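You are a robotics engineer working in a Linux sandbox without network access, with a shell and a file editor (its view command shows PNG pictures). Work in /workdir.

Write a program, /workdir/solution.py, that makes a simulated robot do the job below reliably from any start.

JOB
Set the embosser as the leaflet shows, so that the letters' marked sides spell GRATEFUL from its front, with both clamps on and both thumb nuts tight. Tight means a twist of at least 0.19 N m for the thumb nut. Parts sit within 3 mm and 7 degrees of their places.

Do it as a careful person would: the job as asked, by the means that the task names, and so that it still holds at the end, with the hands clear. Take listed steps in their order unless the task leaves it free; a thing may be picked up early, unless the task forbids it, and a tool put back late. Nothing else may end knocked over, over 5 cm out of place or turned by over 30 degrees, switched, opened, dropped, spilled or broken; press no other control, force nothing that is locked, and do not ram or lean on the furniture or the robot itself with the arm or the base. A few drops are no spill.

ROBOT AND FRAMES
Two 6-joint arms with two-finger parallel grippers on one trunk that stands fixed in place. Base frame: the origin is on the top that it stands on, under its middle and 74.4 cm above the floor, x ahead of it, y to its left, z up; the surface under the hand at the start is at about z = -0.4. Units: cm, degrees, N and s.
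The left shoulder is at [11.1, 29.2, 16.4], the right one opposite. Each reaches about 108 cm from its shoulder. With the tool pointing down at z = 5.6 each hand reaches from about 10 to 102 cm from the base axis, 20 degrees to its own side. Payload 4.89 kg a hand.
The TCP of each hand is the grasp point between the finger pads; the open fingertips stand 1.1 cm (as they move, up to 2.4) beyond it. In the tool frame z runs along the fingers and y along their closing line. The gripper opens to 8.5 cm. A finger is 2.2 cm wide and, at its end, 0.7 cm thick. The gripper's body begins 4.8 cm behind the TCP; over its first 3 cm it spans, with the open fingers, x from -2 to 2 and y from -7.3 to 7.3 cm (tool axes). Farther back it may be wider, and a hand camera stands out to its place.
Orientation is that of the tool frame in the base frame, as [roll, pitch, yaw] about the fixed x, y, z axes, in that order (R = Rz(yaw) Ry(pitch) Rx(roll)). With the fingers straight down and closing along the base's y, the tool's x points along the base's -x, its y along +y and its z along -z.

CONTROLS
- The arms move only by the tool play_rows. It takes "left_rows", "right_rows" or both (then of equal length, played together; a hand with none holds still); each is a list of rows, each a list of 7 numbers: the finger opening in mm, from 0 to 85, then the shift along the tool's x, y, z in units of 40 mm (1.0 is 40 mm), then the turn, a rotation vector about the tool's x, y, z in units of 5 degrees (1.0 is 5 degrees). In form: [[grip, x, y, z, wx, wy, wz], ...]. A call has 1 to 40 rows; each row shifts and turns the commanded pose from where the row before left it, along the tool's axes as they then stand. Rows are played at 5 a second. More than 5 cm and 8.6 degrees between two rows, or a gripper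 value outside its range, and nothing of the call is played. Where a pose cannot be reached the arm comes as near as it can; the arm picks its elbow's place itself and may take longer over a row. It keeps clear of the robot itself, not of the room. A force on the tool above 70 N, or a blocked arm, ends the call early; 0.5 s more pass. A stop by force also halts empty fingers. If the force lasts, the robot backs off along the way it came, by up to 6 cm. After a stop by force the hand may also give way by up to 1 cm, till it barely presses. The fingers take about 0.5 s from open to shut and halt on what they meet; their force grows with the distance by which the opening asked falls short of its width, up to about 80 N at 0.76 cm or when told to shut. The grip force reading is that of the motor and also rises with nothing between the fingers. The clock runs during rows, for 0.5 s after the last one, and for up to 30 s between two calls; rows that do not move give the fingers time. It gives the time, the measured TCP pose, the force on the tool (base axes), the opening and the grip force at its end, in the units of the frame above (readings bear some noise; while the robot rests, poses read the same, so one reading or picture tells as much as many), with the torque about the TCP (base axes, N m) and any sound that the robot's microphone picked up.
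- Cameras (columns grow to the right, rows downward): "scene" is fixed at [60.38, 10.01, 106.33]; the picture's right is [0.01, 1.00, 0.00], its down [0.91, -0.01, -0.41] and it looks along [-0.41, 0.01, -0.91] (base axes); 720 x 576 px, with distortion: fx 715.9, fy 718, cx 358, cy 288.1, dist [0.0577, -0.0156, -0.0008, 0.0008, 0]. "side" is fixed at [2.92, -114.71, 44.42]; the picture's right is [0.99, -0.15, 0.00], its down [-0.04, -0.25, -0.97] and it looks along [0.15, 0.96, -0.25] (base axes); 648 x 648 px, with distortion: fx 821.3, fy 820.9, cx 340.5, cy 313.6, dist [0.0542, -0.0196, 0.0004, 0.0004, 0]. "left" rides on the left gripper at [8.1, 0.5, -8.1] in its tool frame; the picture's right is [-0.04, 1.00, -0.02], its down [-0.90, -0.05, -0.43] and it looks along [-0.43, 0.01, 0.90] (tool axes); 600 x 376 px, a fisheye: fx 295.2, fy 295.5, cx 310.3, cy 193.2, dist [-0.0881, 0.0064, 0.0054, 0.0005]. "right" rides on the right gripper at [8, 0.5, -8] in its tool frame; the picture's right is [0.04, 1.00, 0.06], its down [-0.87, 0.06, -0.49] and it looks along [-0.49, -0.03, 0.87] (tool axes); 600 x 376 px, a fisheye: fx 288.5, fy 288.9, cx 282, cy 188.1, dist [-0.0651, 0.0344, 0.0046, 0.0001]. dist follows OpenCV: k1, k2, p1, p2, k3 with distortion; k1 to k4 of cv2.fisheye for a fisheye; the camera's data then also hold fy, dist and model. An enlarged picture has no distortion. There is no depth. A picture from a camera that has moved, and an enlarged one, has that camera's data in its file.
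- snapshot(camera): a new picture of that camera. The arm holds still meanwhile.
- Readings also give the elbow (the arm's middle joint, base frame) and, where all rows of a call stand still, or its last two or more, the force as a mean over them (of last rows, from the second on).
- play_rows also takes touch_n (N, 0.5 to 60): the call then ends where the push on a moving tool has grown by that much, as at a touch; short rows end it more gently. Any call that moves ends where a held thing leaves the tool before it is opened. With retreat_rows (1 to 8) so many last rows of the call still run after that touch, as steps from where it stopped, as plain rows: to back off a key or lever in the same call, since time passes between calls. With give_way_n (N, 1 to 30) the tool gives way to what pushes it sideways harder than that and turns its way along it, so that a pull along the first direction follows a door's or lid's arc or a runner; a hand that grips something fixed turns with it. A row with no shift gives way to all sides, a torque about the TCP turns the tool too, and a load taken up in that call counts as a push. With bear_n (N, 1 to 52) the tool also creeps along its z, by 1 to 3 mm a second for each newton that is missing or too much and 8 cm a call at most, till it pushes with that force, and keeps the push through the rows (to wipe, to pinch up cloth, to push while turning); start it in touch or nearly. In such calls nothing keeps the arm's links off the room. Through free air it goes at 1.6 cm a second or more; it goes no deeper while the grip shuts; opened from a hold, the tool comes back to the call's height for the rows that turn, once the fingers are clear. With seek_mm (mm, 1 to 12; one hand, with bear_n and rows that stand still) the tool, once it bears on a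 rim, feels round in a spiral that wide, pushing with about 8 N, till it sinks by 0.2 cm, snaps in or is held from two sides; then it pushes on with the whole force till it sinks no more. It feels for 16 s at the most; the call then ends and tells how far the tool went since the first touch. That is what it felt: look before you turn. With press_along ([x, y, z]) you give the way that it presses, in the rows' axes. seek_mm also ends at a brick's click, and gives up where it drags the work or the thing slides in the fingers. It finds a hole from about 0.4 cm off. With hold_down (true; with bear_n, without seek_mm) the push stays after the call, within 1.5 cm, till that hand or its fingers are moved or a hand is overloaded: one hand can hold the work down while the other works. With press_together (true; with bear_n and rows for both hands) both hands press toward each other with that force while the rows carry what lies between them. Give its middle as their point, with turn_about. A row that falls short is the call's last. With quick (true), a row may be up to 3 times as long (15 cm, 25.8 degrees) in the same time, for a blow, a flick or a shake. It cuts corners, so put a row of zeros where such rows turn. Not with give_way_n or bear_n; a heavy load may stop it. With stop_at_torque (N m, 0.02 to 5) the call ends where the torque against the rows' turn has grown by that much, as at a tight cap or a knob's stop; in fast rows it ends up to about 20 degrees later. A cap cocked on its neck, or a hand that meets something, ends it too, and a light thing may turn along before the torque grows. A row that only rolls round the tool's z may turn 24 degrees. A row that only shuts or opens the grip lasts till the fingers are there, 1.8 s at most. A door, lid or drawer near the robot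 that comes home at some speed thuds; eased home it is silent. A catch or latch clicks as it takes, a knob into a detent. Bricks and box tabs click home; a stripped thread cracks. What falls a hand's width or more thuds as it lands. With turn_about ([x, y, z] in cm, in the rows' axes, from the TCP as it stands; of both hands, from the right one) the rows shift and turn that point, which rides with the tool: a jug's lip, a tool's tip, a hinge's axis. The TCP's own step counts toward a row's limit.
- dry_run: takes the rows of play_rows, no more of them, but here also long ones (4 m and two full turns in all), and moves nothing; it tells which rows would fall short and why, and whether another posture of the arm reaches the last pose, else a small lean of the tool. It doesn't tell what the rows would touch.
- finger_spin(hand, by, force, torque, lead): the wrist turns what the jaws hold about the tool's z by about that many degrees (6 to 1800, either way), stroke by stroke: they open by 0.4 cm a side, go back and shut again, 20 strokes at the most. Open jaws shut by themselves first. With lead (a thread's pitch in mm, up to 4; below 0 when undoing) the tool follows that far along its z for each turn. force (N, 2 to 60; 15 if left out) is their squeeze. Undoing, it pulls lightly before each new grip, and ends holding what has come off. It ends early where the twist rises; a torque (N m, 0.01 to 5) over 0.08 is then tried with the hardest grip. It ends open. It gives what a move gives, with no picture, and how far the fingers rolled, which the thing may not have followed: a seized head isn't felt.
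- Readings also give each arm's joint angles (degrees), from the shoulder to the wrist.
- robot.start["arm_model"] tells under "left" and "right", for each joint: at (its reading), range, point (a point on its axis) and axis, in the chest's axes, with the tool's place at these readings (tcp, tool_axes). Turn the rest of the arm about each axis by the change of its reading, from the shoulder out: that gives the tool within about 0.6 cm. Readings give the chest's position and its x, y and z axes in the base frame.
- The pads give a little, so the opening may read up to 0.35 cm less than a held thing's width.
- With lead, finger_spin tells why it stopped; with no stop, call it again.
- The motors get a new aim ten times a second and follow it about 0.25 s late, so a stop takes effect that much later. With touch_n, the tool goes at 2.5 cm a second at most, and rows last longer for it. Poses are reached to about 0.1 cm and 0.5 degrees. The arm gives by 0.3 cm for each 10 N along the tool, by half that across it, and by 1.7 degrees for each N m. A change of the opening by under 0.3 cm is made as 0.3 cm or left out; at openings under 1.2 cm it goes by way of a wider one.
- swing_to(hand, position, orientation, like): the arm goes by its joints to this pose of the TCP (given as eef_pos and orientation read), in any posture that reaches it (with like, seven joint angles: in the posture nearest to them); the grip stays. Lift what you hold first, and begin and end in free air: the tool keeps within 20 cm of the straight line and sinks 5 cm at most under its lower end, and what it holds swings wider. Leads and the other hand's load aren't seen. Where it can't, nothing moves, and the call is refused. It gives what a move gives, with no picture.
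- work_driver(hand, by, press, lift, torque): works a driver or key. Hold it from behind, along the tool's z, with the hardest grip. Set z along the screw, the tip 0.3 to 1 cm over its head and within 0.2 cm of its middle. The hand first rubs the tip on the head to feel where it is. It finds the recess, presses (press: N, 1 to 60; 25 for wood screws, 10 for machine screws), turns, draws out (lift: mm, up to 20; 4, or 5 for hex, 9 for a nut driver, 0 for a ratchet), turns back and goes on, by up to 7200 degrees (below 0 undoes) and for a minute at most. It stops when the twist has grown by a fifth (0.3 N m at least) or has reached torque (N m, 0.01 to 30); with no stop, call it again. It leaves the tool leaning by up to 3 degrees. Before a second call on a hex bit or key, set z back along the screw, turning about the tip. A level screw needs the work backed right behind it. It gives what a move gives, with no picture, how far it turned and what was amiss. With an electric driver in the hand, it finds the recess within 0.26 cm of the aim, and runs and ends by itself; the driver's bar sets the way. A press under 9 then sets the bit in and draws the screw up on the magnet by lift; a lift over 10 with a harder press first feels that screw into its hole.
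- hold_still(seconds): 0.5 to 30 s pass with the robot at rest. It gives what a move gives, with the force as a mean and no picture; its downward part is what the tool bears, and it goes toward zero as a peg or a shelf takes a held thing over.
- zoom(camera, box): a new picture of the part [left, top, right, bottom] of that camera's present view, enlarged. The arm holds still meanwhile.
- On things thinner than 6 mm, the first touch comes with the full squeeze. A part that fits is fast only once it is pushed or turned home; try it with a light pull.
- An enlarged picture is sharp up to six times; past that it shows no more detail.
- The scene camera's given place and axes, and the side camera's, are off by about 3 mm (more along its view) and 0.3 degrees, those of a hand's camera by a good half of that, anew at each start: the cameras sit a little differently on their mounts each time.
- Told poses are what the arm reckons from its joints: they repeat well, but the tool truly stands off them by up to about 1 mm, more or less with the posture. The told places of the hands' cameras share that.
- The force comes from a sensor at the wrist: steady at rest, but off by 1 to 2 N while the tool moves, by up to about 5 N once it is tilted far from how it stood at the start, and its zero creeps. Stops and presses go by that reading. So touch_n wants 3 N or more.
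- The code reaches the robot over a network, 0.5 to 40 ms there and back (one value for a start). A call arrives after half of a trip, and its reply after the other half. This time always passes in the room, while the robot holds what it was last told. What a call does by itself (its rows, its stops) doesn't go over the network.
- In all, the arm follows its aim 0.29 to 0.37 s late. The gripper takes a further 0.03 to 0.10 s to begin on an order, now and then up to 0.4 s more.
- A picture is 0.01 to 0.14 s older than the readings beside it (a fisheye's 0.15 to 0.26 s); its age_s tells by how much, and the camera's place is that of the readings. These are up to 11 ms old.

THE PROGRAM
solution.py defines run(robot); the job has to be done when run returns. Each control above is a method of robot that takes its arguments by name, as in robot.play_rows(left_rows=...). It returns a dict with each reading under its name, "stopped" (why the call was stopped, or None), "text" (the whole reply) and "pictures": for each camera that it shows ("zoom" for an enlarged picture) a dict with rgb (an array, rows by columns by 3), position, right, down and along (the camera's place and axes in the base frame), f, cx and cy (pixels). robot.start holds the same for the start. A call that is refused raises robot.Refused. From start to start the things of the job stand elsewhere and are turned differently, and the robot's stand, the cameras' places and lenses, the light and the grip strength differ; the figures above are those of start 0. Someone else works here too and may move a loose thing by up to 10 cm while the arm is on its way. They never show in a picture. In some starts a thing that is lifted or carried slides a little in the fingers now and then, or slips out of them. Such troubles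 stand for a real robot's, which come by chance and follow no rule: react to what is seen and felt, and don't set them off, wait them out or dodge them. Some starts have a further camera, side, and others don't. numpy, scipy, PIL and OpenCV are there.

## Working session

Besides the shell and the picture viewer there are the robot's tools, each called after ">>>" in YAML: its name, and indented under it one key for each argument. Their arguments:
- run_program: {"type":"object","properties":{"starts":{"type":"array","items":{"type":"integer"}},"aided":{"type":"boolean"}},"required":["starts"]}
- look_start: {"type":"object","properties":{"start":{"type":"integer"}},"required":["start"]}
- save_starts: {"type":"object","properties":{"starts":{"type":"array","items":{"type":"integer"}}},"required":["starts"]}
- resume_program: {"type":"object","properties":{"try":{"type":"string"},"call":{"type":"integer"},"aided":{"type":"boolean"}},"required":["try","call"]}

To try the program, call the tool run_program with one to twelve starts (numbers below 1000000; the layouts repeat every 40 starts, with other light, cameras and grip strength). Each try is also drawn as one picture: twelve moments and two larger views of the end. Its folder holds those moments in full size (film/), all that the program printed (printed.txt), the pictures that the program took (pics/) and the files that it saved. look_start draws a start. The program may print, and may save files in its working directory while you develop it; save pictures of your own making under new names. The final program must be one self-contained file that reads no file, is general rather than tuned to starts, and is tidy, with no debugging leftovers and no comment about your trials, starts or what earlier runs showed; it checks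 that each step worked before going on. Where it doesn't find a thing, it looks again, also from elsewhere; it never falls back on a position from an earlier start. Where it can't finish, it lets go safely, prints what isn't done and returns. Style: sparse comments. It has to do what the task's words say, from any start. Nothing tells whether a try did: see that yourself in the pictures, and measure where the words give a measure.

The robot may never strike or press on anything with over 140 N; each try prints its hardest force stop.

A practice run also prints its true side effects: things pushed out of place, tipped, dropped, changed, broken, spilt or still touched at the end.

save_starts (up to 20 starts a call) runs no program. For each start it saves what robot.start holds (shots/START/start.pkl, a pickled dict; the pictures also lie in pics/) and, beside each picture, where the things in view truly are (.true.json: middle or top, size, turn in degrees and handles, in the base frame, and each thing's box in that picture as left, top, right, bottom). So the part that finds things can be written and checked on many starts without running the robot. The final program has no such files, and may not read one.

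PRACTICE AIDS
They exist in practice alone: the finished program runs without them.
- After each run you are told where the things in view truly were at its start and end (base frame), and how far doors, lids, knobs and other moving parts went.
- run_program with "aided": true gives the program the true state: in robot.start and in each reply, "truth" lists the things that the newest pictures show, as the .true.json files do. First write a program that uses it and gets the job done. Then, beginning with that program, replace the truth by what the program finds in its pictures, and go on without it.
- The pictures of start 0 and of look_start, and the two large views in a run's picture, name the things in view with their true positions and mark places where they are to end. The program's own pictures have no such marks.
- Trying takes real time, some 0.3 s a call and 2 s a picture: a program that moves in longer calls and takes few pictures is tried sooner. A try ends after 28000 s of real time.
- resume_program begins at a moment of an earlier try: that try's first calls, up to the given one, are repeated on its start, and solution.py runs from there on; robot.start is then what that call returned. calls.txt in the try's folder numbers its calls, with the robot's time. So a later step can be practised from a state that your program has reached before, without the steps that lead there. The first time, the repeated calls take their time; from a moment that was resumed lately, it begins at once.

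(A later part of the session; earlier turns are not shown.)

```bash
cd /workdir; cat src/45_finder.py src/48_hand.py src/50_arm.py
```

```text
# ---------------------------------------------------------------- finding parts

@dataclass(eq=False)
class Part:
    kind: str
    shape: Shape
    pose: np.ndarray
    score: float = 0.0
    inspected: bool = False     # measured from several sides

    @property
    def middle(self):
        return apply(self.pose, self.shape.middle)

    @property
    def points(self):
        return apply(self.pose, self.shape.points)

    @property
    def rolls(self):
        return max(rests(self.kind), key=lambda rest: rest[0][2, :3] @ self.pose[2, :3])[1]

    def fitted(self, views, changes, spread, screens=(), axes=np.eye(3)):
        pose, share = best_fit(views, self.shape, self.pose, frame(axes, self.middle), changes, spread, screens)
        return replace(self, pose=pose, score=share)

    def slid_to(self, level, eye):
        """The part moved along the line of sight so that it stands at the level."""
        sight = apply(self.pose, [*self.shape.middle[:2], self.shape.high[2]]) - eye
        return replace(self, pose=shift(*sight * (level - self.points[:, 2].min()) / sight[2]) @ self.pose)

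    def overlaps(self, others):
        for other in others:
            local = apply(invert(other.pose), np.r_[self.points, [self.middle]])
            if np.all((local > other.shape.low + 0.45) & (local < other.shape.high - 0.45), 1).any() \
                    or np.linalg.norm(self.middle - other.middle) < 1.0:
                return True
        return False


class Finder:
    """Finds and measures loose parts in pictures."""

    CELL, PATCH = 0.11, 23
    YAWS = np.arange(0, 360, 7.5)

    def __init__(self, scale):
        self.scale = scale
        self.shapes = {kind: part_shape(kind, scale) for kind in [*WIDTHS, "clamp", "nut"]}
        self.ink = {}
        for letter in WIDTHS:
            ink = np.zeros((301, 301), np.float32)
            cv2.fillPoly(ink, [np.rint(100 * loop + 150).astype(np.int32) for loop in glyph_loops(letter)], 1.0)
            self.ink[letter] = cv2.GaussianBlur(ink, (0, 0), 5)
        reach = self.PATCH // 2 * self.CELL
        patch = level_grid([0, 0, 0], reach, reach, self.CELL)
        masks, stencils = [], []
        for letter, yaw in itertools.product(WIDTHS, self.YAWS):
            local = apply(turn(z=-yaw), patch)[..., :2]
            mask = np.all(np.abs(local) < self.face_half(letter), -1)
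            ink = sample(self.ink[letter], 100 * local + 150)
            masks.append(mask.ravel())
            stencils.append(unit(((ink - ink[mask].mean()) * mask).ravel()))
        self.masks, self.stencils = np.float32(masks).T, np.float32(stencils).T

    @staticmethod
    def face_half(letter):
        return WIDTHS[letter] / 2 - 0.13, HALF_DEPTH - 0.13

    def part(self, kind, pose):
        return Part(kind, self.shapes[kind], pose)

    def letter_guesses(self, view, floor, half):
        """Upright letters standing at the floor point's height, by their glyphs."""
        step, rim = self.CELL * self.scale, self.PATCH // 2
        grid = level_grid(floor + FACE_HEIGHT * self.scale * UP, half + rim * step, half + rim * step, step)
        pixels = view.project(grid)
        tone = sample(view.tone(max(1.0, 0.4 * step * view.pixels_per_cm(floor))), pixels)[..., :2].mean(2)
        contrast = cv2.blur(tone ** 2, (11, 11)) - cv2.blur(tone, (11, 11)) ** 2
        lively = (contrast > 0.1 ** 2) & ndimage.minimum_filter(view.inside(pixels), 17)
        lively, grid = lively[rim:-rim, rim:-rim], grid[rim:-rim, rim:-rim]
        patches = np.lib.stride_tricks.sliding_window_view(np.exp(tone - 5), (self.PATCH, self.PATCH))[lively]
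        patches = patches.reshape(-1, self.PATCH ** 2)
        spread = patches ** 2 @ self.masks - (patches @ self.masks) ** 2 / self.masks.sum(0)
        matches = patches @ self.stencils / np.sqrt(spread + 0.1)
        best, rows = np.zeros(lively.shape), np.cumsum(lively).reshape(lively.shape) - 1
        best[lively] = matches.max(1)
        guesses = []
        for i, j in peaks(best, 0.8 / step, 24):
            if best[i, j] > 0.55:
                for letter, scores in zip(WIDTHS, matches[rows[i, j]].reshape(len(WIDTHS), -1)):
                    if scores.max() > best[i, j] - 0.1:
                        pose = shift(*grid[i, j, :2], floor[2]) @ turn(z=self.YAWS[scores.argmax()])
                        guesses.append(self.part(letter, pose))
        return guesses

    def outline_guesses(self, view, kind, floor, half, count):
        yaws = [0] if kind == "nut" else np.arange(0, 360, 4)
        poses = [shift(*floor) @ turn(z=yaw) @ shift(x=-self.shapes[kind].middle[0]) for yaw in yaws]
        return [self.part(kind, pose) for _, pose in search([view], self.shapes[kind], poses, half, 0.12, count=count)]

    def likeness(self, view, part, screens=()):
        """How well the part's top shows its glyph or its hole, up to 1; None if the top is out of sight."""
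        letter = part.kind in WIDTHS
        height = {"clamp": TONGUE_HEIGHT, "nut": NUT_HEIGHT}.get(part.kind, LETTER_HEIGHT)
        face = level_grid([0, 0, height], *(self.face_half(part.kind) if letter else (0.75, 0.75)), 0.04)
        places = apply(part.pose, self.scale * face)
        colours, shown = view.colours(places)
        sight = unit(apply(invert(part.pose), view.eye) / self.scale - face)
        shown &= ~screened(places, view.eye, screens) & (sight[..., 2] > 0.4)
        if shown.mean() < 0.6:
            return None
        if not letter:
            odd = np.linalg.norm(colours - np.median(colours[shown], 0), axis=2)
            return correlation(odd[shown], np.hypot(face[..., 0], face[..., 1])[shown] < 0.34)
        # The glyph's flanks may look as bright as its top or as dark as its ground.
        layers = [sample(self.ink[part.kind], 100 * (face + sight * rise / np.maximum(sight[..., 2:], 0.4)) + 150)
                  for rise in np.linspace(0, FACE_HEIGHT - LETTER_HEIGHT, 3)]
        return max(correlation(colours[shown][:, :2].sum(1), np.maximum(layers[-1], flank * np.max(layers, 0))[shown])
                   for flank in (0, 0.5, 1))

    @staticmethod
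    def right_colour(view, part):
        """Whether the part is dark grey or brass, as it should be, against what lies round it."""
        middle = view.project(part.middle)
        spokes = view.project(part.points) - middle
        inner, outer = sample(view.tone(1.5), middle + [0.8 * spokes, 1.6 * np.abs(spokes).max() * unit(spokes)])
        yellow = np.percentile(inner @ YELLOW, 70) - np.percentile(outer @ YELLOW, 40)
        part.tint = yellow, np.median(inner) - np.percentile(outer, 70)  #DEV
        if part.kind == "clamp":
            return abs(yellow) < 0.2 and np.median(inner) < np.percentile(outer, 70) - 0.1
        return yellow > 0.3

    def standing(self, view, floor, half):
        """The upright parts in a square round the floor point."""
        guesses = self.letter_guesses(view, floor, half)
        for kind in ("clamp", "nut"):
            guesses += self.outline_guesses(view, kind, floor, half, 8)
        rated = []
        self.rated = []  #DEV
        for guess in guesses:
            part = guess.fitted([view], nudges(), [0.2, 0.2, 0, 0, 0, 5])
            likeness, letter = self.likeness(view, part) or 0.0, part.kind in WIDTHS
            self.rated.append((likeness, part))  #DEV
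            needed = 0.82 if letter or not self.right_colour(view, part) else 0.7
            if likeness > needed and part.score > (0.55 if part.kind in WORD else 0.4):
                rated.append((likeness + 0.2 * part.score + letter, part))
        parts = []
        for _, part in sorted(rated, key=lambda entry: -entry[0]):
            if not repeats(part, parts):
                parts.append(part)
        return parts

    def lying(self, views, kind, floor, half, rises, known):
        """The likeliest poses of a part that may lie any way up round the floor point, the best first."""
        shape = self.shapes[kind]
        guesses = []
        for rest, _ in rests(kind):
            poses = [resting(shape, rest, floor, yaw) for yaw in range(0, 360, 6 if kind == "clamp" else 10)]
            found = [(score, self.part(kind, pose)) for score, pose in search(views, shape, poses, half, 0.12, rises, 30)]
            guesses += [(score, part) for score, part in found if not part.overlaps(known)
                        and np.mean([self.right_colour(view, part) for view in views]) > 0.5][:2]
        screens = [(other.shape, other.pose) for other in known if level_gap(other.middle, floor) < half + 4]
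        tilts = [turn()] + [turn(*14 * toward(angle)) for angle in range(0, 360, 90)]
        parts = [part.fitted(views, tilts, [0.3, 0.3, 0.3, 8, 8, 8], screens)
                 for _, part in sorted(guesses, key=lambda guess: -guess[0])[:6]]
        note('lying', kind, *[(round(g, 2)) for g, _ in sorted(guesses, key=lambda guess: -guess[0])[:6]], '|', *[f'{p.score:.2f}/{p.rolls}@{p.middle[0]:.1f},{p.middle[1]:.1f}' for p in parts])  #DEV
        return sorted(parts, key=lambda part: -part.score)


def correlation(a, b):
    return float(unit(a - a.mean()) @ unit(b - b.mean()))


def repeats(part, others):
    """Whether the part takes the room of another, or is a letter that is there already."""
    return part.overlaps(others) or part.kind in WIDTHS and any(other.kind == part.kind for other in others)


# ---------------------------------------------------------------- the gripper, in the tool's frame

BODY_BOXES = [((-2, -7, -8), (2, 7, -3.8)), ((-4, -4.5, -18), (4, 4.5, -8.6)), ((6.3, -1.3, -11.6), (9.7, 1.8, -8.6))]


def tip_reach(opening):
    """How far the fingertips stand beyond the TCP."""
    return np.interp(opening, [0, 1.9, 3, 4, 6, 8.5], [2.36, 2.42, 2.35, 2.25, 1.87, 1.1])


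@functools.cache
def hand_boxes(opening):
    """Pads, their backings, knuckles, body and camera."""
    half, tip = opening / 2, tip_reach(opening)
    finger = np.array([((-1.1, half, tip - 3.75), (1.1, half + 0.7, tip)),
                       ((-0.75, half + 0.6, tip - 4.5), (0.75, half + 1.35, tip - 0.6)),
                       ((-1.4, half + 0.2, -3.8), (1.4, half + 3.2, tip - 3.8))])
    return np.array([np.sort(box * [1, side, 1], 0) for box in finger for side in (1, -1)] + BODY_BOXES)


def pad_shape(opening):
    """The lines of the wide open pads that show clearly in the hand's camera."""
    half, lines = opening / 2 + 0.01, []
    for side in (-1, 1):
        strip = [(0.125, -2.58), (0.665, -2.58), (0.665, 0.835), (0.125, 0.835)]
        lines += outline([(1.1, side * (half + y), z) for y, z in strip])
        lines += [[(x, side * half, 1.145) for x in (-0.8, 0.8)], [(-1.065, side * half, z) for z in (-2.4, 0.7)]]
    return Shape(1.0, lines=lines)


def finger_shape(opening):
    return Shape(1.0, hand_boxes(opening)[:4] + [[-0.08, -0.03, -0.08], [0.08, 0.03, 0.08]])


def clearance(tool, opening, points):
    """The least distance between the hand and the points."""
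    local = apply(invert(tool), points).T[:, None]
    low, high = hand_boxes(opening).transpose(1, 2, 0)[..., None]
    return np.maximum(low - local, local - high).max(0).min(initial=9.0)


def lowest(tool, opening):
    """The height of the hand's lowest corner."""
    return tool[2, 3] + (hand_boxes(opening) * tool[2, :3]).min(1).sum(1).min()


# ---------------------------------------------------------------- arms

class Arm:
    """One arm with its gripper and hand camera."""

    FOLD_LIMIT = 15.9   # least distance from shoulder to wrist
    SPIN_LIMIT = 168.0
    HIGH = 38.0         # above everything on the bench
    # Bearings and radii of the way to the parking place. It leads inward, so that the low shoulder swings behind.
    LANE = [(-45, 33), (-70, 28), (-90, 27), (-110, 28), (-130, 34), (-150, 46)]

    def __init__(self, robot, side, risk):
        self.robot, self.side, self.risk = robot, side, functools.partial(risk, self)
        self.mirror = 1.0 if side == "left" else -1.0
        start = robot.start
        model = start["arm_model"][side]
        joints = np.array(model["point"]) + start["chest position"]
        axes = np.array(model["axis"])
        self.base = joints[0]
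        self.upper = np.linalg.norm(np.cross(joints[3] - joints[1], axes[1]))
        self.fore = np.linalg.norm(np.cross(joints[4] - joints[3], axes[1]))
        self.offset = (joints[5] - joints[0]) @ axes[1]
        self.knuckle = abs((joints[6] - joints[5]) @ axes[5])
        self.length = abs((np.array(model["tcp"]) - model["point"][5]) @ axes[6])
        self.read(start)
        self.aim = self.pose
        self.came = [self.pose]     # the last way's waypoints, from its end back
        self.lane = [self.high_pose(*place) for place in self.LANE]
        self.opening = min(self.width, 8.5)
        self.lens = View(start["pictures"][side])
        self.mount = invert(self.pose) @ self.lens.pose
        self.fix, self.fix_share = np.eye(4), 0.5
        self.calibrate(self.lens)

    def read(self, reply):
        def value(name):
            return reply[f"{self.side}_{name}"]
        axes = Rotation.from_euler("xyz", value("orientation"), degrees=True).as_matrix()
        self.pose = frame(axes, value("eef_pos"))
        self.force = np.array(value("ft_force"))
        self.width, self.grip_force = value("gripper_width"), value("finger_force")
        self.reply = reply
        return reply

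    @property
    def holding(self):
        return self.width > self.opening + 0.15

    @property
    def parked(self):
        return pose_gap(self.aim, self.lane[-1]) < 5

    # kinematics

    def posture(self, position, axis):
        """The arm's plane (along, across), its second wrist axis and the wrist's place from the shoulder."""
        hub = position - self.length * axis - self.base
        radius = max(np.hypot(hub[0], hub[1]), abs(self.offset) + 0.01)
        along = toward(heading(hub) - np.degrees(np.arcsin(self.offset / radius)))
        across = np.cross(UP, along)
        knuckle = unit(np.cross(axis, across))
        return along, across, knuckle, hub - self.knuckle * knuckle - self.offset * across

    def spin_of(self, pose):
        knuckle = self.posture(pose[:3, 3], pose[:3, 2])[2]
        return self.mirror * heading(-knuckle @ pose[:3, :2])

    def pose_from(self, position, axis, spin):
        knuckle = self.posture(position, axis)[2]
        axes = np.stack([-knuckle, np.cross(knuckle, axis), axis], 1)
        return frame(axes, position) @ turn(z=-self.mirror * spin)

    def high_pose(self, bearing, radius):
        return self.pose_from(self.base * [1, 1, 0] + radius * toward(bearing * self.mirror) + self.HIGH * UP, -UP, 0.0)

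    def rooms(self, position, axis):
        """How much farther the arm could fold, and how much farther it could stretch."""
        along, _, _, wrist = self.posture(position, axis)
        span = np.linalg.norm(wrist)
        return min(span - self.FOLD_LIMIT, wrist @ along - 3.0), self.upper + self.fore - 1.5 - span

    def reach_room(self, pose):
        """How far the pose lies inside the arm's range; negative if outside."""
        return min(*self.rooms(pose[:3, 3], pose[:3, 2]), (self.SPIN_LIMIT - abs(self.spin_of(pose))) / 3)

    def in_range(self, position, axis, spin):
        """The pose, moved toward or away from the arm's base as far as the arm needs."""
        for _ in range(200):
            fold, stretch = self.rooms(position, axis)
            if min(fold, stretch) > -0.2:
                break
            outward = toward(heading(position - self.length * axis - self.base))
            position = position + 0.2 * np.sign(stretch - fold) * outward
        return self.pose_from(position, axis, spin)

    def displaced(self, pose, step):
        return self.in_range(pose[:3, 3] + step, pose[:3, 2], self.spin_of(pose))

    def raised(self, pose, height):
        return self.displaced(pose, max(height - pose[2, 3], 0) * UP)

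    def hull(self, pose):
        """Low and outlying points of the gripper's body, the camera and the wrist."""
        _, across, knuckle, _ = self.posture(pose[:3, 3], pose[:3, 2])
        joints = pose[:3, 3] - np.cumsum([self.length * pose[:3, 2], self.knuckle * knuckle, self.offset * across], 0)
        balls = joints[:, None] + corners([(-4, -4, -7), (4, 4, -7)])
        return np.concatenate([*balls, *(apply(pose, corners(box)) for box in BODY_BOXES)])

    # paths

    def path(self, start, goal, step=4.0):
        """Poses along a straight line, bent to stay within the range of the arm and its wrist."""
        spins = self.spin_of(start), self.spin_of(goal)
        count = int(max(np.linalg.norm(goal[:3, 3] - start[:3, 3]) / step, abs(spins[1] - spins[0]) / 7)) + 1
        return [self.in_range((1 - t) * start[:3, 3] + t * goal[:3, 3], unit((1 - t) * start[:3, 2] + t * goal[:3, 2]),
                              (1 - t) * spins[0] + t * spins[1]) for t in np.arange(1, count) / count] + [goal]

    def route(self, goals, step=4.0):
        poses = [self.aim]
        for goal in goals:
            if pose_gap(poses[-1], goal) > 0.001:
                poses += self.path(poses[-1], goal, step)
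        return poses[1:]

    def rows(self, poses, longest=4.8, widest=8.2):
        rows, here = [], self.aim
        for pose in poses:
            change = invert(here) @ pose
            swing = turn_of(change)
            count = int(max(np.linalg.norm(change[:3, 3]) / longest, np.linalg.norm(swing) / widest)) + 1
            for i in range(count):
                step = turn(*(-swing * i / count))[:3, :3] @ change[:3, 3] / count
                rows.append([10.0 * self.opening, *(step / 4).tolist(), *(swing / count / 5).tolist()])
            here = pose
        return rows

    def still(self, count):
        return [[10.0 * self.opening, 0, 0, 0, 0, 0, 0]] * count

    def way_out(self):
        """Waypoints to a pose over the bench from which the hand can rise freely."""
        if self.parked:
            return self.lane[::-1]
        hover = self.raised(self.came[0], self.aim[2, 3])
        aside = self.displaced(hover, 5 * toward(heading(hover[:3, 3] - self.base)))
        leads = [self.aim], [hover, aside], [hover, *self.came[1:]]
        return next((lead for lead in leads if self.passes([*lead, self.raised(lead[-1], self.HIGH - 12)])), leads[-1])

    def ways_to(self, goal, heights):
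        """Waypoints up to one of the heights, across, straight or swerving, and down."""
        lead = self.way_out()
        for height, swerve in itertools.product(heights, ([0, 0, 0], [10, 0, 0], [15, 0, 15])):
            first, last = self.raised(lead[-1], height), self.raised(goal, height)
            across = self.path(first, last)
            yield [*lead, first, self.displaced(across[(len(across) - 1) // 2], swerve), last, goal]

    def passes(self, way):
        """Whether the robot itself finds the way in reach and clear of its own body."""
        poses = self.route(way)
        rows = self.rows(poses[::-(len(poses) // 36 + 1)][::-1], 100, 100)
        if not rows:
            return True
        try:
            answer = self.robot.dry_run(**{f"{self.side}_rows": rows})["text"]
        except self.robot.Refused:
            return False
        if "fall short" in answer: note('dry', len(rows), answer.replace('hand would fall short', '').replace('the arm would', '')[:130])  #DEV
        return "fall short" not in answer

    def hazard(self, way):
        """How much deeper into other things than at its ends the hand may reach on the way."""
        risks = np.minimum([self.risk(pose) for pose in [self.aim, *self.route(way)]], 50)
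        return risks.max() - max(risks[0], risks[-1])

    def reaches(self, goal):
        return self.reach_room(goal) > 0.3 and any(map(self.passes, self.ways_to(goal, [goal[2, 3] + 6])))

    # moves

    def play(self, poses, pause=3, **options):
        """Runs through the poses; tells why the arm stopped early, if it did."""
        line = [self.aim, *poses]
        rows = self.rows(poses) + self.still(pause)
        for i in range(0, len(rows), 40):
            stopped = self.read(self.robot.play_rows(**{f"{self.side}_rows": rows[i:i + 40]}, **options))["stopped"]
            if stopped:
                self.aim = nearest_on(line, self.pose)
                if 'asked' not in stopped: note('STOP', stopped, pose_error(self.aim, self.pose), self.pose[:3, 3], [l for l in self.reply['text'].split('\n') if not l.startswith(('left_', 'right_', 'chest', 'stopped')) and 'allow' not in l])  #DEV
                return stopped
        self.aim = line[-1]
        if pose_gap(self.aim, self.pose) > 0.8 + 0.01 * level_gap(line[0][:3, 3], line[-1][:3, 3]):
            note('GAP', pose_error(self.aim, self.pose), [l for l in self.reply['text'].split('\n') if not l.startswith(('left_', 'right_', 'chest'))])  #DEV
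            self.aim = self.pose
            return "it fell short"
        return None

    def move(self, *goals, step=4.5):
        start = self.aim
        stopped = self.play(self.route(goals, step))
        if stopped:
            self.came = [self.aim, start]
            raise Trouble(f"the {self.side} arm did not get there: {stopped}")
        self.settle()

    def settle(self):
        """Rows are relative, so the reckoned aim is drawn toward the readings to keep it from drifting."""
        offset, twist = np.split(pose_error(self.aim, self.pose) * [1, 1, 1, 5, 5, 5], 2)
        if np.linalg.norm(offset) > 0.2 or np.linalg.norm(twist) > 0.35: note('resync', offset, twist)  #DEV
        self.aim = (self.aim @ shift(*offset * (1.0 if np.linalg.norm(offset) > 0.08 else 0.5))
                    @ turn(*twist * (1.0 if np.linalg.norm(twist) > 0.35 else 0.16)))

    def go(self, goal, height, step=4.5):
        ways = list(self.ways_to(goal, sorted({height, min(height, goal[2, 3] + 6)}, reverse=True) + [self.HIGH]))
        costs = [self.hazard(way) + 0.3 * max(way[-3][2, 3], ways[0][-3][2, 3]) + 0.3 * i for i, way in enumerate(ways)]
        way = next((ways[i] for i in np.argsort(costs) if self.passes(ways[i])), None)
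        if way is None:
            raise Trouble(f"the {self.side} arm finds no way")
        if way is not ways[0] or len(way) not in (5, 10): note('way', [w is way for w in ways].index(True), len(way), 'held' * int(self.holding), np.array(costs) - min(costs), goal[:3, 3])  #DEV
        self.came = way[:-5:-1]
        self.move(*way, step=step)

    def rise(self, distance, step=4.5):
        self.move(self.displaced(self.aim, distance * UP), step=step)

    def feel(self, goals, force, step=0.4):
        """Moves through the goals until the tool touches something; tells whether it did."""
        return self.play(self.route(goals, step), 2, touch_n=force) is not None

    def ease_down(self, height, rest):
        """Steps down toward the height, yielding to sideways pushes, so that bevels lead what is held."""
        for _ in range(30):
            push = self.force - rest
            if self.pose[2, 3] < height or push[2] > 8:
                break
            self.play([shift(*0.03 * np.clip(push[:2], -3, 3), -0.12) @ self.aim], 2)
            note('    ease', self.pose[2, 3] - height, self.force - rest)  #DEV

    def grip(self, opening):
        self.opening = float(np.clip(opening, 0.0, 8.5))
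        self.play([], 3)

    def squeeze(self, width, force):
        """Closes on a thing of that width, with about that force or as hard as the fingers can."""
        for depth in (0.35, 0.67, 1.0):
            self.grip(width - depth)
            if self.grip_force > force:
                break

    def park(self):
        if not self.parked:
            self.go(self.lane[0], self.HIGH)
            self.move(*self.lane[1:])

    # camera

    def calibrate(self, view):
        """Corrects the camera's told place by where the view shows the open fingers."""
        changes = nudges((-0.25, 0, 0.25), (-0.25, 0, 0.25), (-0.3, 0.3))
        seen, share = best_fit([view], pad_shape(self.width), self.pose, view.pose, changes, [0.2, 0.2, 0.4, 0, 0, 0.2])
        if share > self.fix_share:
            self.fix, self.fix_share = invert(self.mount) @ invert(seen) @ view.pose, share
        note('CAL', self.side, share, self.fix[:3, 3], turn_of(self.fix))  #DEV

    def viewpoints(self, target, distance, yaw, lean):
        """Poses from which the camera sees the target, each with how far it is off the wished yaw and lean."""
        ahead = self.mount[:3, 3] + distance * turn(y=-18)[:3, 2]
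        for swing, tip in itertools.product(range(-90, 91, 30), range(-20, 41, 10)):
            pose = pointing_down(target, yaw + swing, tip) @ shift(*-ahead)
            if self.reach_room(pose) > 0.5:
                yield abs(swing) + abs(tip - lean), pose

    def snapshot(self):
        return View(self.robot.snapshot(camera=self.side)["pictures"][self.side], self.fix)

    def zoom(self, point, radius):
        camera = self.pose @ self.mount @ self.fix
        return zoom_on(self.robot, self.side, self.lens, camera, point, radius, self.fix)


def zoom_on(robot, name, lens, camera, point, radius, fix=np.eye(4)):
    """An enlarged picture of a ball round the point."""
    middle = lens.project(point, camera)
    half = np.clip(lens.focal * np.arctan(radius / np.linalg.norm(camera[:3, 3] - point)), 40, min(lens.size) / 2)
    middle = np.clip(middle, half, lens.size - half)
    box = [int(round(v)) for v in (*(middle - half), *(middle + half))]
    return View(robot.zoom(camera=name, box=box)["pictures"]["zoom"], fix)
```

```bash
cd /workdir; cat src/60_grasp.py src/65_ground.py src/70_bench.py
```

```text
# ---------------------------------------------------------------- grasps

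@dataclass(eq=False)
class Grasp:
    hold: np.ndarray    # the tool's pose in the part's frame
    width: float
    opening: float
    cost: float


def handles(kind, scale):
    """Where a part can be gripped: frames with y along the closing line, and the half sizes of a box there."""
    if kind == "nut":
        found = [([0, 0, NUT_HEIGHT / 2], yaw, [0.7, NUT_RADIUS, 0.5]) for yaw in range(0, 180, 15)]
    elif kind == "clamp":
        found = [([(BLOCK_START + BLOCK_END) / 2, 0, 1.1], 0, [0.72, HALF_DEPTH, 1.1]),
                 ([1.4, 0, 0.5], 0, [1.1, HALF_DEPTH, 0.5]), ([1.4, 0, 0.5], 90, [HALF_DEPTH, 2.6, 0.5])]
    else:
        half, middle = WIDTHS[kind] / 2, LETTER_HEIGHT / 2
        found = [([0, 0, middle], 0, [half, HALF_DEPTH, middle]), ([0, 0, middle], 90, [HALF_DEPTH, half, middle])]
    return [(shift(*scale * np.array(at)) @ turn(z=yaw), scale * np.array(half)) for at, yaw, half in found]


def pad_places(handle, half, axes, ground):
    """Tool poses with these axes in which the pads cover enough of the handle, each with a cost, the firmest first."""
    face = level_grid([0, 0, 0], half[0] - 0.06, half[2] - 0.06, 0.1)[..., [0, 2, 1]].reshape(-1, 3)
    face = face @ handle[:3, :3].T @ axes
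    level = unit(np.cross(UP, axes[:, 1]))
    upward = np.cross(axes[:, 1], level)
    found = []
    for offset, height in itertools.product(np.arange(-1.5, 1.51, 0.15), (0.3, 0.5, 0.8, 1.15, 1.5, 1.8)):
        rise = ground + height + 1.1 * abs(axes[2, 0]) + (half[1] + 1) * abs(axes[2, 1]) - handle[2, 3]
        tips = offset * level + rise / upward[2] * upward
        local = face - tips @ axes
        area = 0.01 * np.sum((np.abs(local[:, 0]) < 1.1) & (local[:, 2] < 0))
        if area > 0.3:
            origin = handle[:3, 3] + tips - tip_reach(2 * half[1]) * axes[:, 2]
            found.append((0.2 * abs(offset) - np.log(area), frame(axes, origin)))
    return sorted(found, key=lambda entry: entry[0])


def grasps(part, places, obstacles, lean, suits):
    """For each handle, either way round, the best grasp that keeps the hand off the obstacles and that suits."""
    for (place, half), sign in itertools.product(places, (1, -1)):
        handle, width = part.pose @ place, 2 * half[1]
        across = sign * handle[:3, 1]
        if abs(across[2]) > 0.65:
            continue
        level = unit(np.cross(UP, across))
        axes = np.stack([level, across, np.cross(level, across)], 1) @ turn(y=lean)[:3, :3]
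        found = []
        for cost, tool in pad_places(handle, half, axes, part.points[:, 2].min()):
            hold = invert(part.pose) @ tool
            if len(found) < 4 and suits(hold, width):
                for spare in (0.9, 0.6, 0.4):
                    room = clearance(tool, width + spare, obstacles)
                    if room > 0.1:
                        found.append(Grasp(hold, width, width + spare,
                                           cost + 0.3 / spare + 0.08 / min(room, 1.0) + 4 * abs(across[2])))
                        break
        if found:
            yield min(found, key=lambda grasp: grasp.cost)


# ---------------------------------------------------------------- the table top

class Ground:
    """A map of the table round the rail: the trays, the bare spots, and how tall other things may be."""

    STEP = 0.3
    ROW, JAR, LEAFLET = 4.5, 11.0, 27.0     # heights allowed for the work, for small things and for wide ones

    def __init__(self, view, rail, scale):
        self.level = rail[2, 3] - RAIL_HEIGHT * scale
        self.grid = level_grid([*rail[:2, 3], self.level + TRAY_FLOOR], 45, 70, self.STEP)
        pixels = view.project(self.grid)
        tone, shown = sample(view.tone(1.0), pixels), view.inside(pixels)
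        beyond_rail = (np.abs(apply(invert(rail), self.grid)[..., :2]) - scale * (RAIL_HALF + [2.2, 0])).max(2)
        tone = tone - np.percentile(tone[(beyond_rail > 1) & (beyond_rail < 5)], 70, 0)
        slope = np.hypot(*np.gradient(cv2.GaussianBlur(tone, (0, 0), 0.7), axis=(0, 1))).max(2)
        busy = (slope - cv2.blur(slope, (9, 9)) > 0.012) | (tone.min(2) < -0.6) | (np.ptp(tone, 2) > 0.15) | ~shown
        self.bare = self.STEP * ndimage.distance_transform_edt(~busy & (beyond_rail > 0))

        labels = ndimage.label(shown & (tone.max(2) < -0.55))[0]
        yellow = tone @ YELLOW
        self.in_tray, trays = np.zeros(shown.shape, bool), []
        for label in np.flatnonzero(np.bincount(labels.ravel())[1:] > 40 / self.STEP ** 2) + 1:
            patch = ndimage.binary_fill_holes(labels == label)
            specks = self.grid[ndimage.binary_erosion(patch) & (yellow > np.median(yellow[patch]) + 0.2)]
            if len(specks) > 15:
                patch &= np.linalg.norm(self.grid - np.median(specks, 0), axis=2) < 18
                trays.append((len(specks), self.grid[patch].mean(0)))
                self.in_tray |= patch
        self.trays = [place for _, place in sorted(trays, key=lambda tray: -tray[0])]

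        low = self.in_tray | (beyond_rail < 0)
        tall = busy & (self.STEP * ndimage.distance_transform_edt(~low) > 2.2)
        grown = self.STEP * ndimage.distance_transform_edt(~tall) < 3.5
        depth = self.STEP * ndimage.distance_transform_edt(grown) - 3.0
        self.tops = self.level + np.where(depth > 0, np.clip(6 + 1.7 * depth, self.JAR, self.LEAFLET), self.ROW * low)

    def cells(self, points):
        index = np.rint((points - self.grid[0, 0])[..., :2] / self.STEP).astype(int)
        return tuple(np.clip(index, 0, np.subtract(self.bare.shape, 1)).T)

    def headroom(self, points):
        return (points[:, 2] - self.tops[self.cells(points)]).min()

    def spots(self, start, end):
        """Bare places in front of the robot, near the way from one point to another, the handiest first."""
        usable = (self.bare > 3.5) & (self.grid[..., 0] > 10)
        places = self.grid[usable] - TRAY_FLOOR * UP
        costs = sum(np.linalg.norm(places - point, axis=1) for point in (start, end)) - 6 * self.bare[usable].clip(0, 7)
        spots = []
        while len(places) and len(spots) < 14:
            spots.append(places[costs.argmin()])
            apart = np.linalg.norm(places - spots[-1], axis=1) > 8
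            places, costs = places[apart], costs[apart]
        return spots


# ---------------------------------------------------------------- what is where

@dataclass(eq=False)
class Slot:
    name: str
    kind: str
    x: float
    z: float = 0.0
    yaw: float = 0.0
    seen: np.ndarray = None     # the pose, in the rail's frame, of the part that was seen in it
    tight: bool = False

    @property
    def done(self):
        return self.seen is not None and (self.kind != "nut" or self.tight)


def list_slots():
    """The places to fill, in the leaflet's order."""
    row = STUD_X - BLOCK_END
    widths = np.array([WIDTHS[letter] for letter in WORD])
    gap = (2 * row - widths.sum()) / (len(WORD) + 1)
    middles = np.cumsum(widths + gap) - widths / 2 - row
    return [Slot("left clamp", "clamp", -STUD_X),
            *(Slot(f"letter {letter}", letter, x) for letter, x in zip(WORD, middles)),
            Slot("right clamp", "clamp", STUD_X, yaw=180),
            Slot("left thumb nut", "nut", -STUD_X, TONGUE_HEIGHT),
            Slot("right thumb nut", "nut", STUD_X, TONGUE_HEIGHT)]


class Bench:
    """Keeps track of the rail and the parts by looking."""

    FIELD = 12.0    # half the side of the square that one wide picture covers

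    def __init__(self, robot):
        self.robot = robot
        self.arms = [Arm(robot, side, self.risk) for side in ("left", "right")]
        self.slots = list_slots()
        self.loose = []
        self.strays = []    # (kind, place) of parts that went missing there
        self.bumps = []     # points at which the fingers met something unseen
        self.rims = np.zeros((0, 3))
        self.active = self.finder = self.ground = self.rail = self.scale = None

    @property
    def table(self):
        return self.rail[2, 3] - RAIL_HEIGHT * self.scale

    def seat(self, slot):
        return self.rail @ shift(slot.x * self.scale, 0, slot.z * self.scale) @ turn(z=slot.yaw)

    def seated(self):
        return [self.finder.part(slot.kind, self.rail @ slot.seen) for slot in self.slots if slot.seen is not None]

    def neighbours(self, place):
        return [part for part in self.loose + self.seated() if 0.8 < np.linalg.norm(part.middle - place) < 11]

    def screens(self, arm, place):
        """The fingers and the parts round a place, which may hide what is there."""
        return [(finger_shape(arm.width), arm.pose), *((part.shape, part.pose) for part in self.neighbours(place))]

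    def obstacles(self, place, but=None):
        """Points on the rail and on the parts round a place."""
        top = level_grid([0, 0, 0], *self.scale * RAIL_HALF, 0.5).reshape(-1, 3)
        points = np.concatenate([apply(self.rail, rail_shape(self.scale).points), apply(self.rail, top), self.rims,
                                 *self.bumps, *(part.points for part in self.neighbours(place) if part is not but)])
        return points[np.linalg.norm(points - place, axis=1) < 6.5 + 1.5 * np.maximum(points[:, 2] - place[2], 0)]

    def near_rail(self, point, margin=0.0):
        return bool(np.all(np.abs(apply(invert(self.rail), point)[:2]) < self.scale * RAIL_HALF + margin))

    def risk(self, arm, pose):
        """How deep the hand or wrist may reach into other things; infinite if it would meet the table."""
        if self.ground is None:
            return 0.0
        hull = arm.hull(pose)
        return np.inf if hull[:, 2].min() < self.table + 1.5 else max(1.0 - self.ground.headroom(hull), 0.0)

    # taking pictures

    def use(self, arm):
        for other in sorted(self.arms, key=lambda other: other.mirror * other.pose[1, 3]):
            if other is not arm:
                other.park()
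        self.active = arm

    def overview(self):
        self.use(None)
        return View(self.robot.snapshot(camera="scene")["pictures"]["scene"])

    def sweep(self):
        """Pictures from each hand, high over its side of the bench."""
        for arm in self.arms:
            self.use(arm)
            for bearing in (-55, -15, 25, 65):
                arm.go(arm.high_pose(bearing, 40), arm.HIGH)
                yield arm.snapshot()

    def arms_for(self, place):
        return sorted(self.arms, key=lambda arm: abs(level_gap(arm.base, place) - 45) - 12 * (arm is self.active))

    def picture(self, arms, target, distance, radius, yaw=None, lean=0.0):
        """An enlarged picture of the target by the first of the arms that can get one, or None."""
        for arm in arms:
            options = arm.viewpoints(target, distance, heading(arm.base - target) if yaw is None else yaw, lean)
            rated = sorted(((off + 15 * arm.risk(pose), pose) for off, pose in options), key=lambda entry: entry[0])
            for pose in [pose for cost, pose in rated[:6] + rated[6:30:4] if cost < np.inf]:
                self.use(arm)
                if arm.reaches(pose):
                    arm.opening = 8.5
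                    arm.go(pose, self.table + (13 if level_gap(arm.pose[:3, 3], pose[:3, 3]) < 25 else 25))
                    if arm.fix_share < 0.88:
                        arm.calibrate(arm.snapshot())
                    return arm.zoom(target, radius)
        return None

    # the rail

    def survey(self):
        overview = self.overview()
        for view in itertools.chain([overview], self.sweep()):
            for middle, direction in stripe_places(view, [42, 0, RAIL_HEIGHT - 0.4], 45, 110)[:4]:
                score, self.rail, self.scale = match_rail(view, middle, direction)
                note('rail', score, self.rail[:3, 3], heading(self.rail[:3, 0]), self.scale)  #DEV
                if score > 0.14:
                    self.ground = Ground(view, self.rail, self.scale)
                    self.measure()
                    return
        raise Trouble("the embosser was not found")

    def measure(self):
        arms = self.arms_for(self.rail[:3, 3])
        views = [self.picture(arms, apply(self.rail, [end * STUD_X * self.scale, 0, 0]), 19, 6.0,
                              heading(-self.rail[:3, 1])) for end in (-1, 1)]
        if None in views:
            raise Trouble("no hand gets near the embosser")
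        self.rail, self.scale = measure_rail(views, self.rail, self.scale)
        self.finder = Finder(self.scale)
        note('RAIL', self.active.side, self.rail[:3, 3], heading(self.rail[:3, 0]), self.scale)  #DEV
        keep('cal', rail=self.rail, scale=self.scale)  #DEV

    def drift(self, view, slot, screens):
        """The small move that takes the reckoned rail to where the view shows it at the slot."""
        pose, share = best_fit([view], rail_shape(self.scale), self.rail, self.seat(slot), nudges(ys=(-0.13, 0, 0.13)),
                               [0.1, 0.1, 0.1, 0, 0, 0.2], screens)
        drift = pose @ invert(self.rail)
        note('  drift', pose_error(self.seat(slot), drift @ self.seat(slot)) * [1, 1, 1, 5, 5, 5], share)  #DEV
        return drift if share > 0.5 and pose_gap(self.seat(slot), drift @ self.seat(slot)) < 0.5 else np.eye(4)

    def check(self, view, slot):
        """Whether the view shows the right part sitting in the slot; the slot is marked accordingly."""
        seat = self.seat(slot)
        part = self.finder.part(slot.kind, shift(z=0.45 * (slot.kind == "nut" and not slot.tight)) @ seat)
        screens = self.screens(self.active, part.middle)
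        drift = self.drift(view, slot, screens + [(part.shape, part.pose)])
        screens.append((rail_shape(self.scale), drift @ self.rail))
        if slot.kind == "nut":
            changes, spread = nudges(zs=(-0.45, -0.2, 0, 0.2, 0.45)), [0.03, 0.03, 0.3, 0, 0, 0]
        else:
            changes, spread = nudges(np.arange(-0.3, 0.31, 0.1)), [0.2, 0.1, 0, 0, 0, 2]
        part = replace(part, pose=drift @ part.pose).fitted([view], changes, spread, screens, self.rail[:3, :3])
        error = pose_error(drift @ seat, part.pose)
        likeness = self.finder.likeness(view, part, screens) if slot.kind in WIDTHS else 1.0
        keep('seat', view=view, part=part, tool=self.active.pose, width=self.active.width)  #DEV
        note('SEAT', slot.name, (error * [1, 1, 1, 5, 5, 5])[[0, 1, 2, 5]], part.score, likeness, self.active.reply['time'])  #DEV
        sits = part.score > 0.48 and (likeness or 0.0) > 0.65 and np.hypot(*error[:2]) < 0.3
        slot.seen = invert(drift @ self.rail) @ part.pose if sits else None
        slot.tight = slot.tight and sits and error[2] < 0.3
        if not sits:
            self.strays.append((slot.kind, part.middle))
        return sits

    def review(self):
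        """Looks along the rail whether every part is still in its slot."""
        for x in (-8.0, 0.0, 8.0):
            slots = [slot for slot in self.slots if slot.seen is not None and -4 <= slot.x - x < 4]
            if slots:
                target = apply(self.rail, [x * self.scale, 0, 2.0])
                view = self.picture(self.arms_for(target), target, 19, 5.5, heading(-self.rail[:3, 1]))
                if view is None:
                    raise Trouble("no hand gets near the embosser")
                for slot in slots:
                    self.check(view, slot)

    # the loose parts

    def take_stock(self, view, place):
        """Replaces what is known of the upright parts round the place by what the view shows."""
        floor = np.array([*place[:2], self.table + TRAY_FLOOR])
        keep('stock', view=view, floor=floor)  #DEV
        certain = self.seated() + [part for part in self.loose if part.inspected]
        found = []
        for part in self.finder.standing(view, floor, self.FIELD):
            raised = part.slid_to(self.rail[2, 3], view.eye)
            part = raised if self.near_rail(raised.middle) else part
            if not repeats(part, certain):
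                found.append(part)
        for part in [part for part in self.loose if not part.inspected]:
            same = [new for new in found if new.kind == part.kind]
            if np.abs(part.middle - floor).max() < self.FIELD - 2 and view.inside(view.project(part.middle), 80):
                self.forget(part, missing=not repeats(part, same))
            elif part.overlaps(found) or repeats(part, same) and same[0].score > part.score - 0.15:
                self.forget(part, missing=False)
        self.loose += [part for part in found if not repeats(part, self.loose)]
        self.rims = self.find_rims(view, floor)
        note('stock', place[:2], ' '.join(f'{p.kind}:{r:.2f}/{p.score:.2f}' for r, p in self.finder.rated if p in found), '|', ' '.join(f'{p.kind}:{r:.2f}/{p.score:.2f}' for r, p in self.finder.rated if r > (.82 if p.kind in WIDTHS else .55) and p.score > .35 and not p.overlaps(found + certain)))  #DEV

    def find_rims(self, view, place):
        """Points on the trays' wooden rims."""
        grid = level_grid([*place[:2], self.table + TRAY_RIM], self.FIELD, self.FIELD, 0.25)
        yellow = sample(view.tone(2.0), view.project(grid)) @ YELLOW
        parts = screened(grid, view.eye, [(part.shape, part.pose) for part in self.loose])
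        free = ~ndimage.binary_dilation(parts, iterations=3)
        plain = np.percentile(yellow[free & (np.linalg.norm(grid - place, axis=2) < 5)], 40)
        return grid[ndimage.binary_opening(free & (yellow > plain + 0.2), np.ones((2, 2)))]

    def forget(self, part, missing):
        self.loose.remove(part)
        if missing:
            self.strays.append((part.kind, part.middle))

    def look(self, place, arm=None):
        target = np.array([*place[:2], self.table + 2])
        view = self.picture(sorted(self.arms_for(place), key=lambda other: other is not arm), target, 44, self.FIELD + 1)
        if view is not None:
            self.take_stock(view, target)

    def circle(self, target, distance, radius):
        """Slanting views of the target from all round."""
        arms = self.arms_for(target)
        views = [self.picture(arms, target, distance, radius, heading(arms[0].base - target) + yaw, -20)
                 for yaw in (-135, -45, 45, 135)]
        for view in views: keep('circle', view=view, target=target, radius=radius) if view else None  #DEV
        return [view for view in views if view is not None]

    def inspect(self, place, kind):
        """Looks for a part that may have toppled or landed on something round the place."""
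        known = self.loose + self.seated()
        floor = np.array([*place[:2], self.table + TRAY_FLOOR])
        views = self.circle(floor + UP, 34, self.FIELD - 1)
        rises = np.arange(-0.45, 4.2 if self.near_rail(place, 10) else 0.7, 0.15)
        guesses = self.finder.lying(views, kind, floor, self.FIELD - 2, rises, known) if len(views) > 1 else []
        tried = []
        for guess in guesses:
            if guess.score < 0.4 or guess.overlaps(tried):
                continue
            tried.append(guess)
            views = self.circle(guess.middle, 22, guess.shape.radius + 2)
            floor = np.array([*guess.middle[:2], guess.points[:, 2].min()])
            kinds = {kind} | {other for other, _ in self.strays if {kind, other} <= set(WIDTHS) and self.lacks(other)}
            parts = [part for other in kinds if len(views) > 1
                     for part in self.finder.lying(views, other, floor, 1.2, np.arange(-0.75, 0.8, 0.15), known)]
            part = max(parts, key=lambda part: part.score, default=None)
            if part is not None and part.score > 0.55:
                note('FOUND', part.kind, part.score, part.middle, part.pose[2, :3], part.points[:, 2].min() - self.table)  #DEV
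                if part.kind == "nut" and part.pose[2, 2] < 0:
                    part.pose = flipped_nut(part.pose, self.scale)
                self.loose.append(replace(part, inspected=True))
                if part.kind == kind:
                    return

    def lacks(self, kind):
        needed = sum(slot.kind == kind and slot.seen is None for slot in self.slots)
        return sum(part.kind == kind for part in self.loose) < needed

    def searches(self, kind):
        """Ever wider looks for a part, one at each turn."""
        for place in self.ground.trays:
            yield self.look(place)
        self.ground = Ground(self.overview(), self.rail, self.scale)
        last = [place for other, place in self.strays if other == kind][-1:]
        grid = apply(self.rail, level_grid([0, -3, 0], 51, 17, 17).reshape(-1, 3))
        places = self.ground.trays + sorted(grid, key=lambda place: level_gap(place, (last or [self.rail[:3, 3]])[0]))
        for place in last + places:
            yield self.look(place)
        for place in last + places[:10]:
            yield self.inspect(place, kind)

    def find(self, kind):
        """The loose parts of the kind. One that went missing is looked for first, as it may lie in the way."""
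        for stray in [stray for stray in self.strays[::-1] if stray[0] == kind][:2]:
            if self.lacks(kind):
                self.look(stray[1])
            if self.lacks(kind):
                self.inspect(stray[1], kind)
        for _ in itertools.chain([None], self.searches(kind)):
            parts = [part for part in self.loose if part.kind == kind]
            if parts:
                self.strays = [stray for stray in self.strays if stray[0] != kind]
                return [part for part in parts if self.near_rail(part.middle)] or parts
        raise Lost(f"no loose {kind} was found")

    def close_look(self, arm, part):
        """The part as it is seen from just above it."""
        view, screens = arm.zoom(part.middle, part.shape.radius + 1.2), self.screens(arm, part.middle)
        screens.append((rail_shape(self.scale), self.rail))
        keep('close', view=view, part=part, tool=arm.pose, width=arm.width)  #DEV
        changes = nudges((-0.3, 0, 0.3), (-0.3, 0, 0.3))
        close = part.fitted([view], changes, [0.3, 0.3, 0 if part.inspected else 0.3, 0, 0, 4], screens)
        note('  close', part.kind, pose_error(part.pose, close.pose), 'z', close.pose[2, 3] - self.table, close.score, self.finder.likeness(view, close, screens))  #DEV
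        likeness = self.finder.likeness(view, close, screens) if part.kind in WIDTHS and not part.inspected else None
        if close.score < 0.42 or pose_gap(close.pose, part.pose) > 1.5 or (likeness or 1.0) < 0.7:
            self.forget(part, missing=True)
            raise Trouble("the part is no longer where it was seen")
        if not part.inspected:
            in_tray = self.ground.in_tray[self.ground.cells(close.middle)] or close.pose[2, 3] > self.table + 0.2
            level = self.rail[2, 3] if self.near_rail(close.middle) else self.table + TRAY_FLOOR * in_tray
            if abs(level - close.pose[2, 3]) < 0.6:
                close = close.slid_to(level, view.eye).fitted([view], nudges(), [0.1, 0.1, 0, 0, 0, 2], screens)
        return close
```

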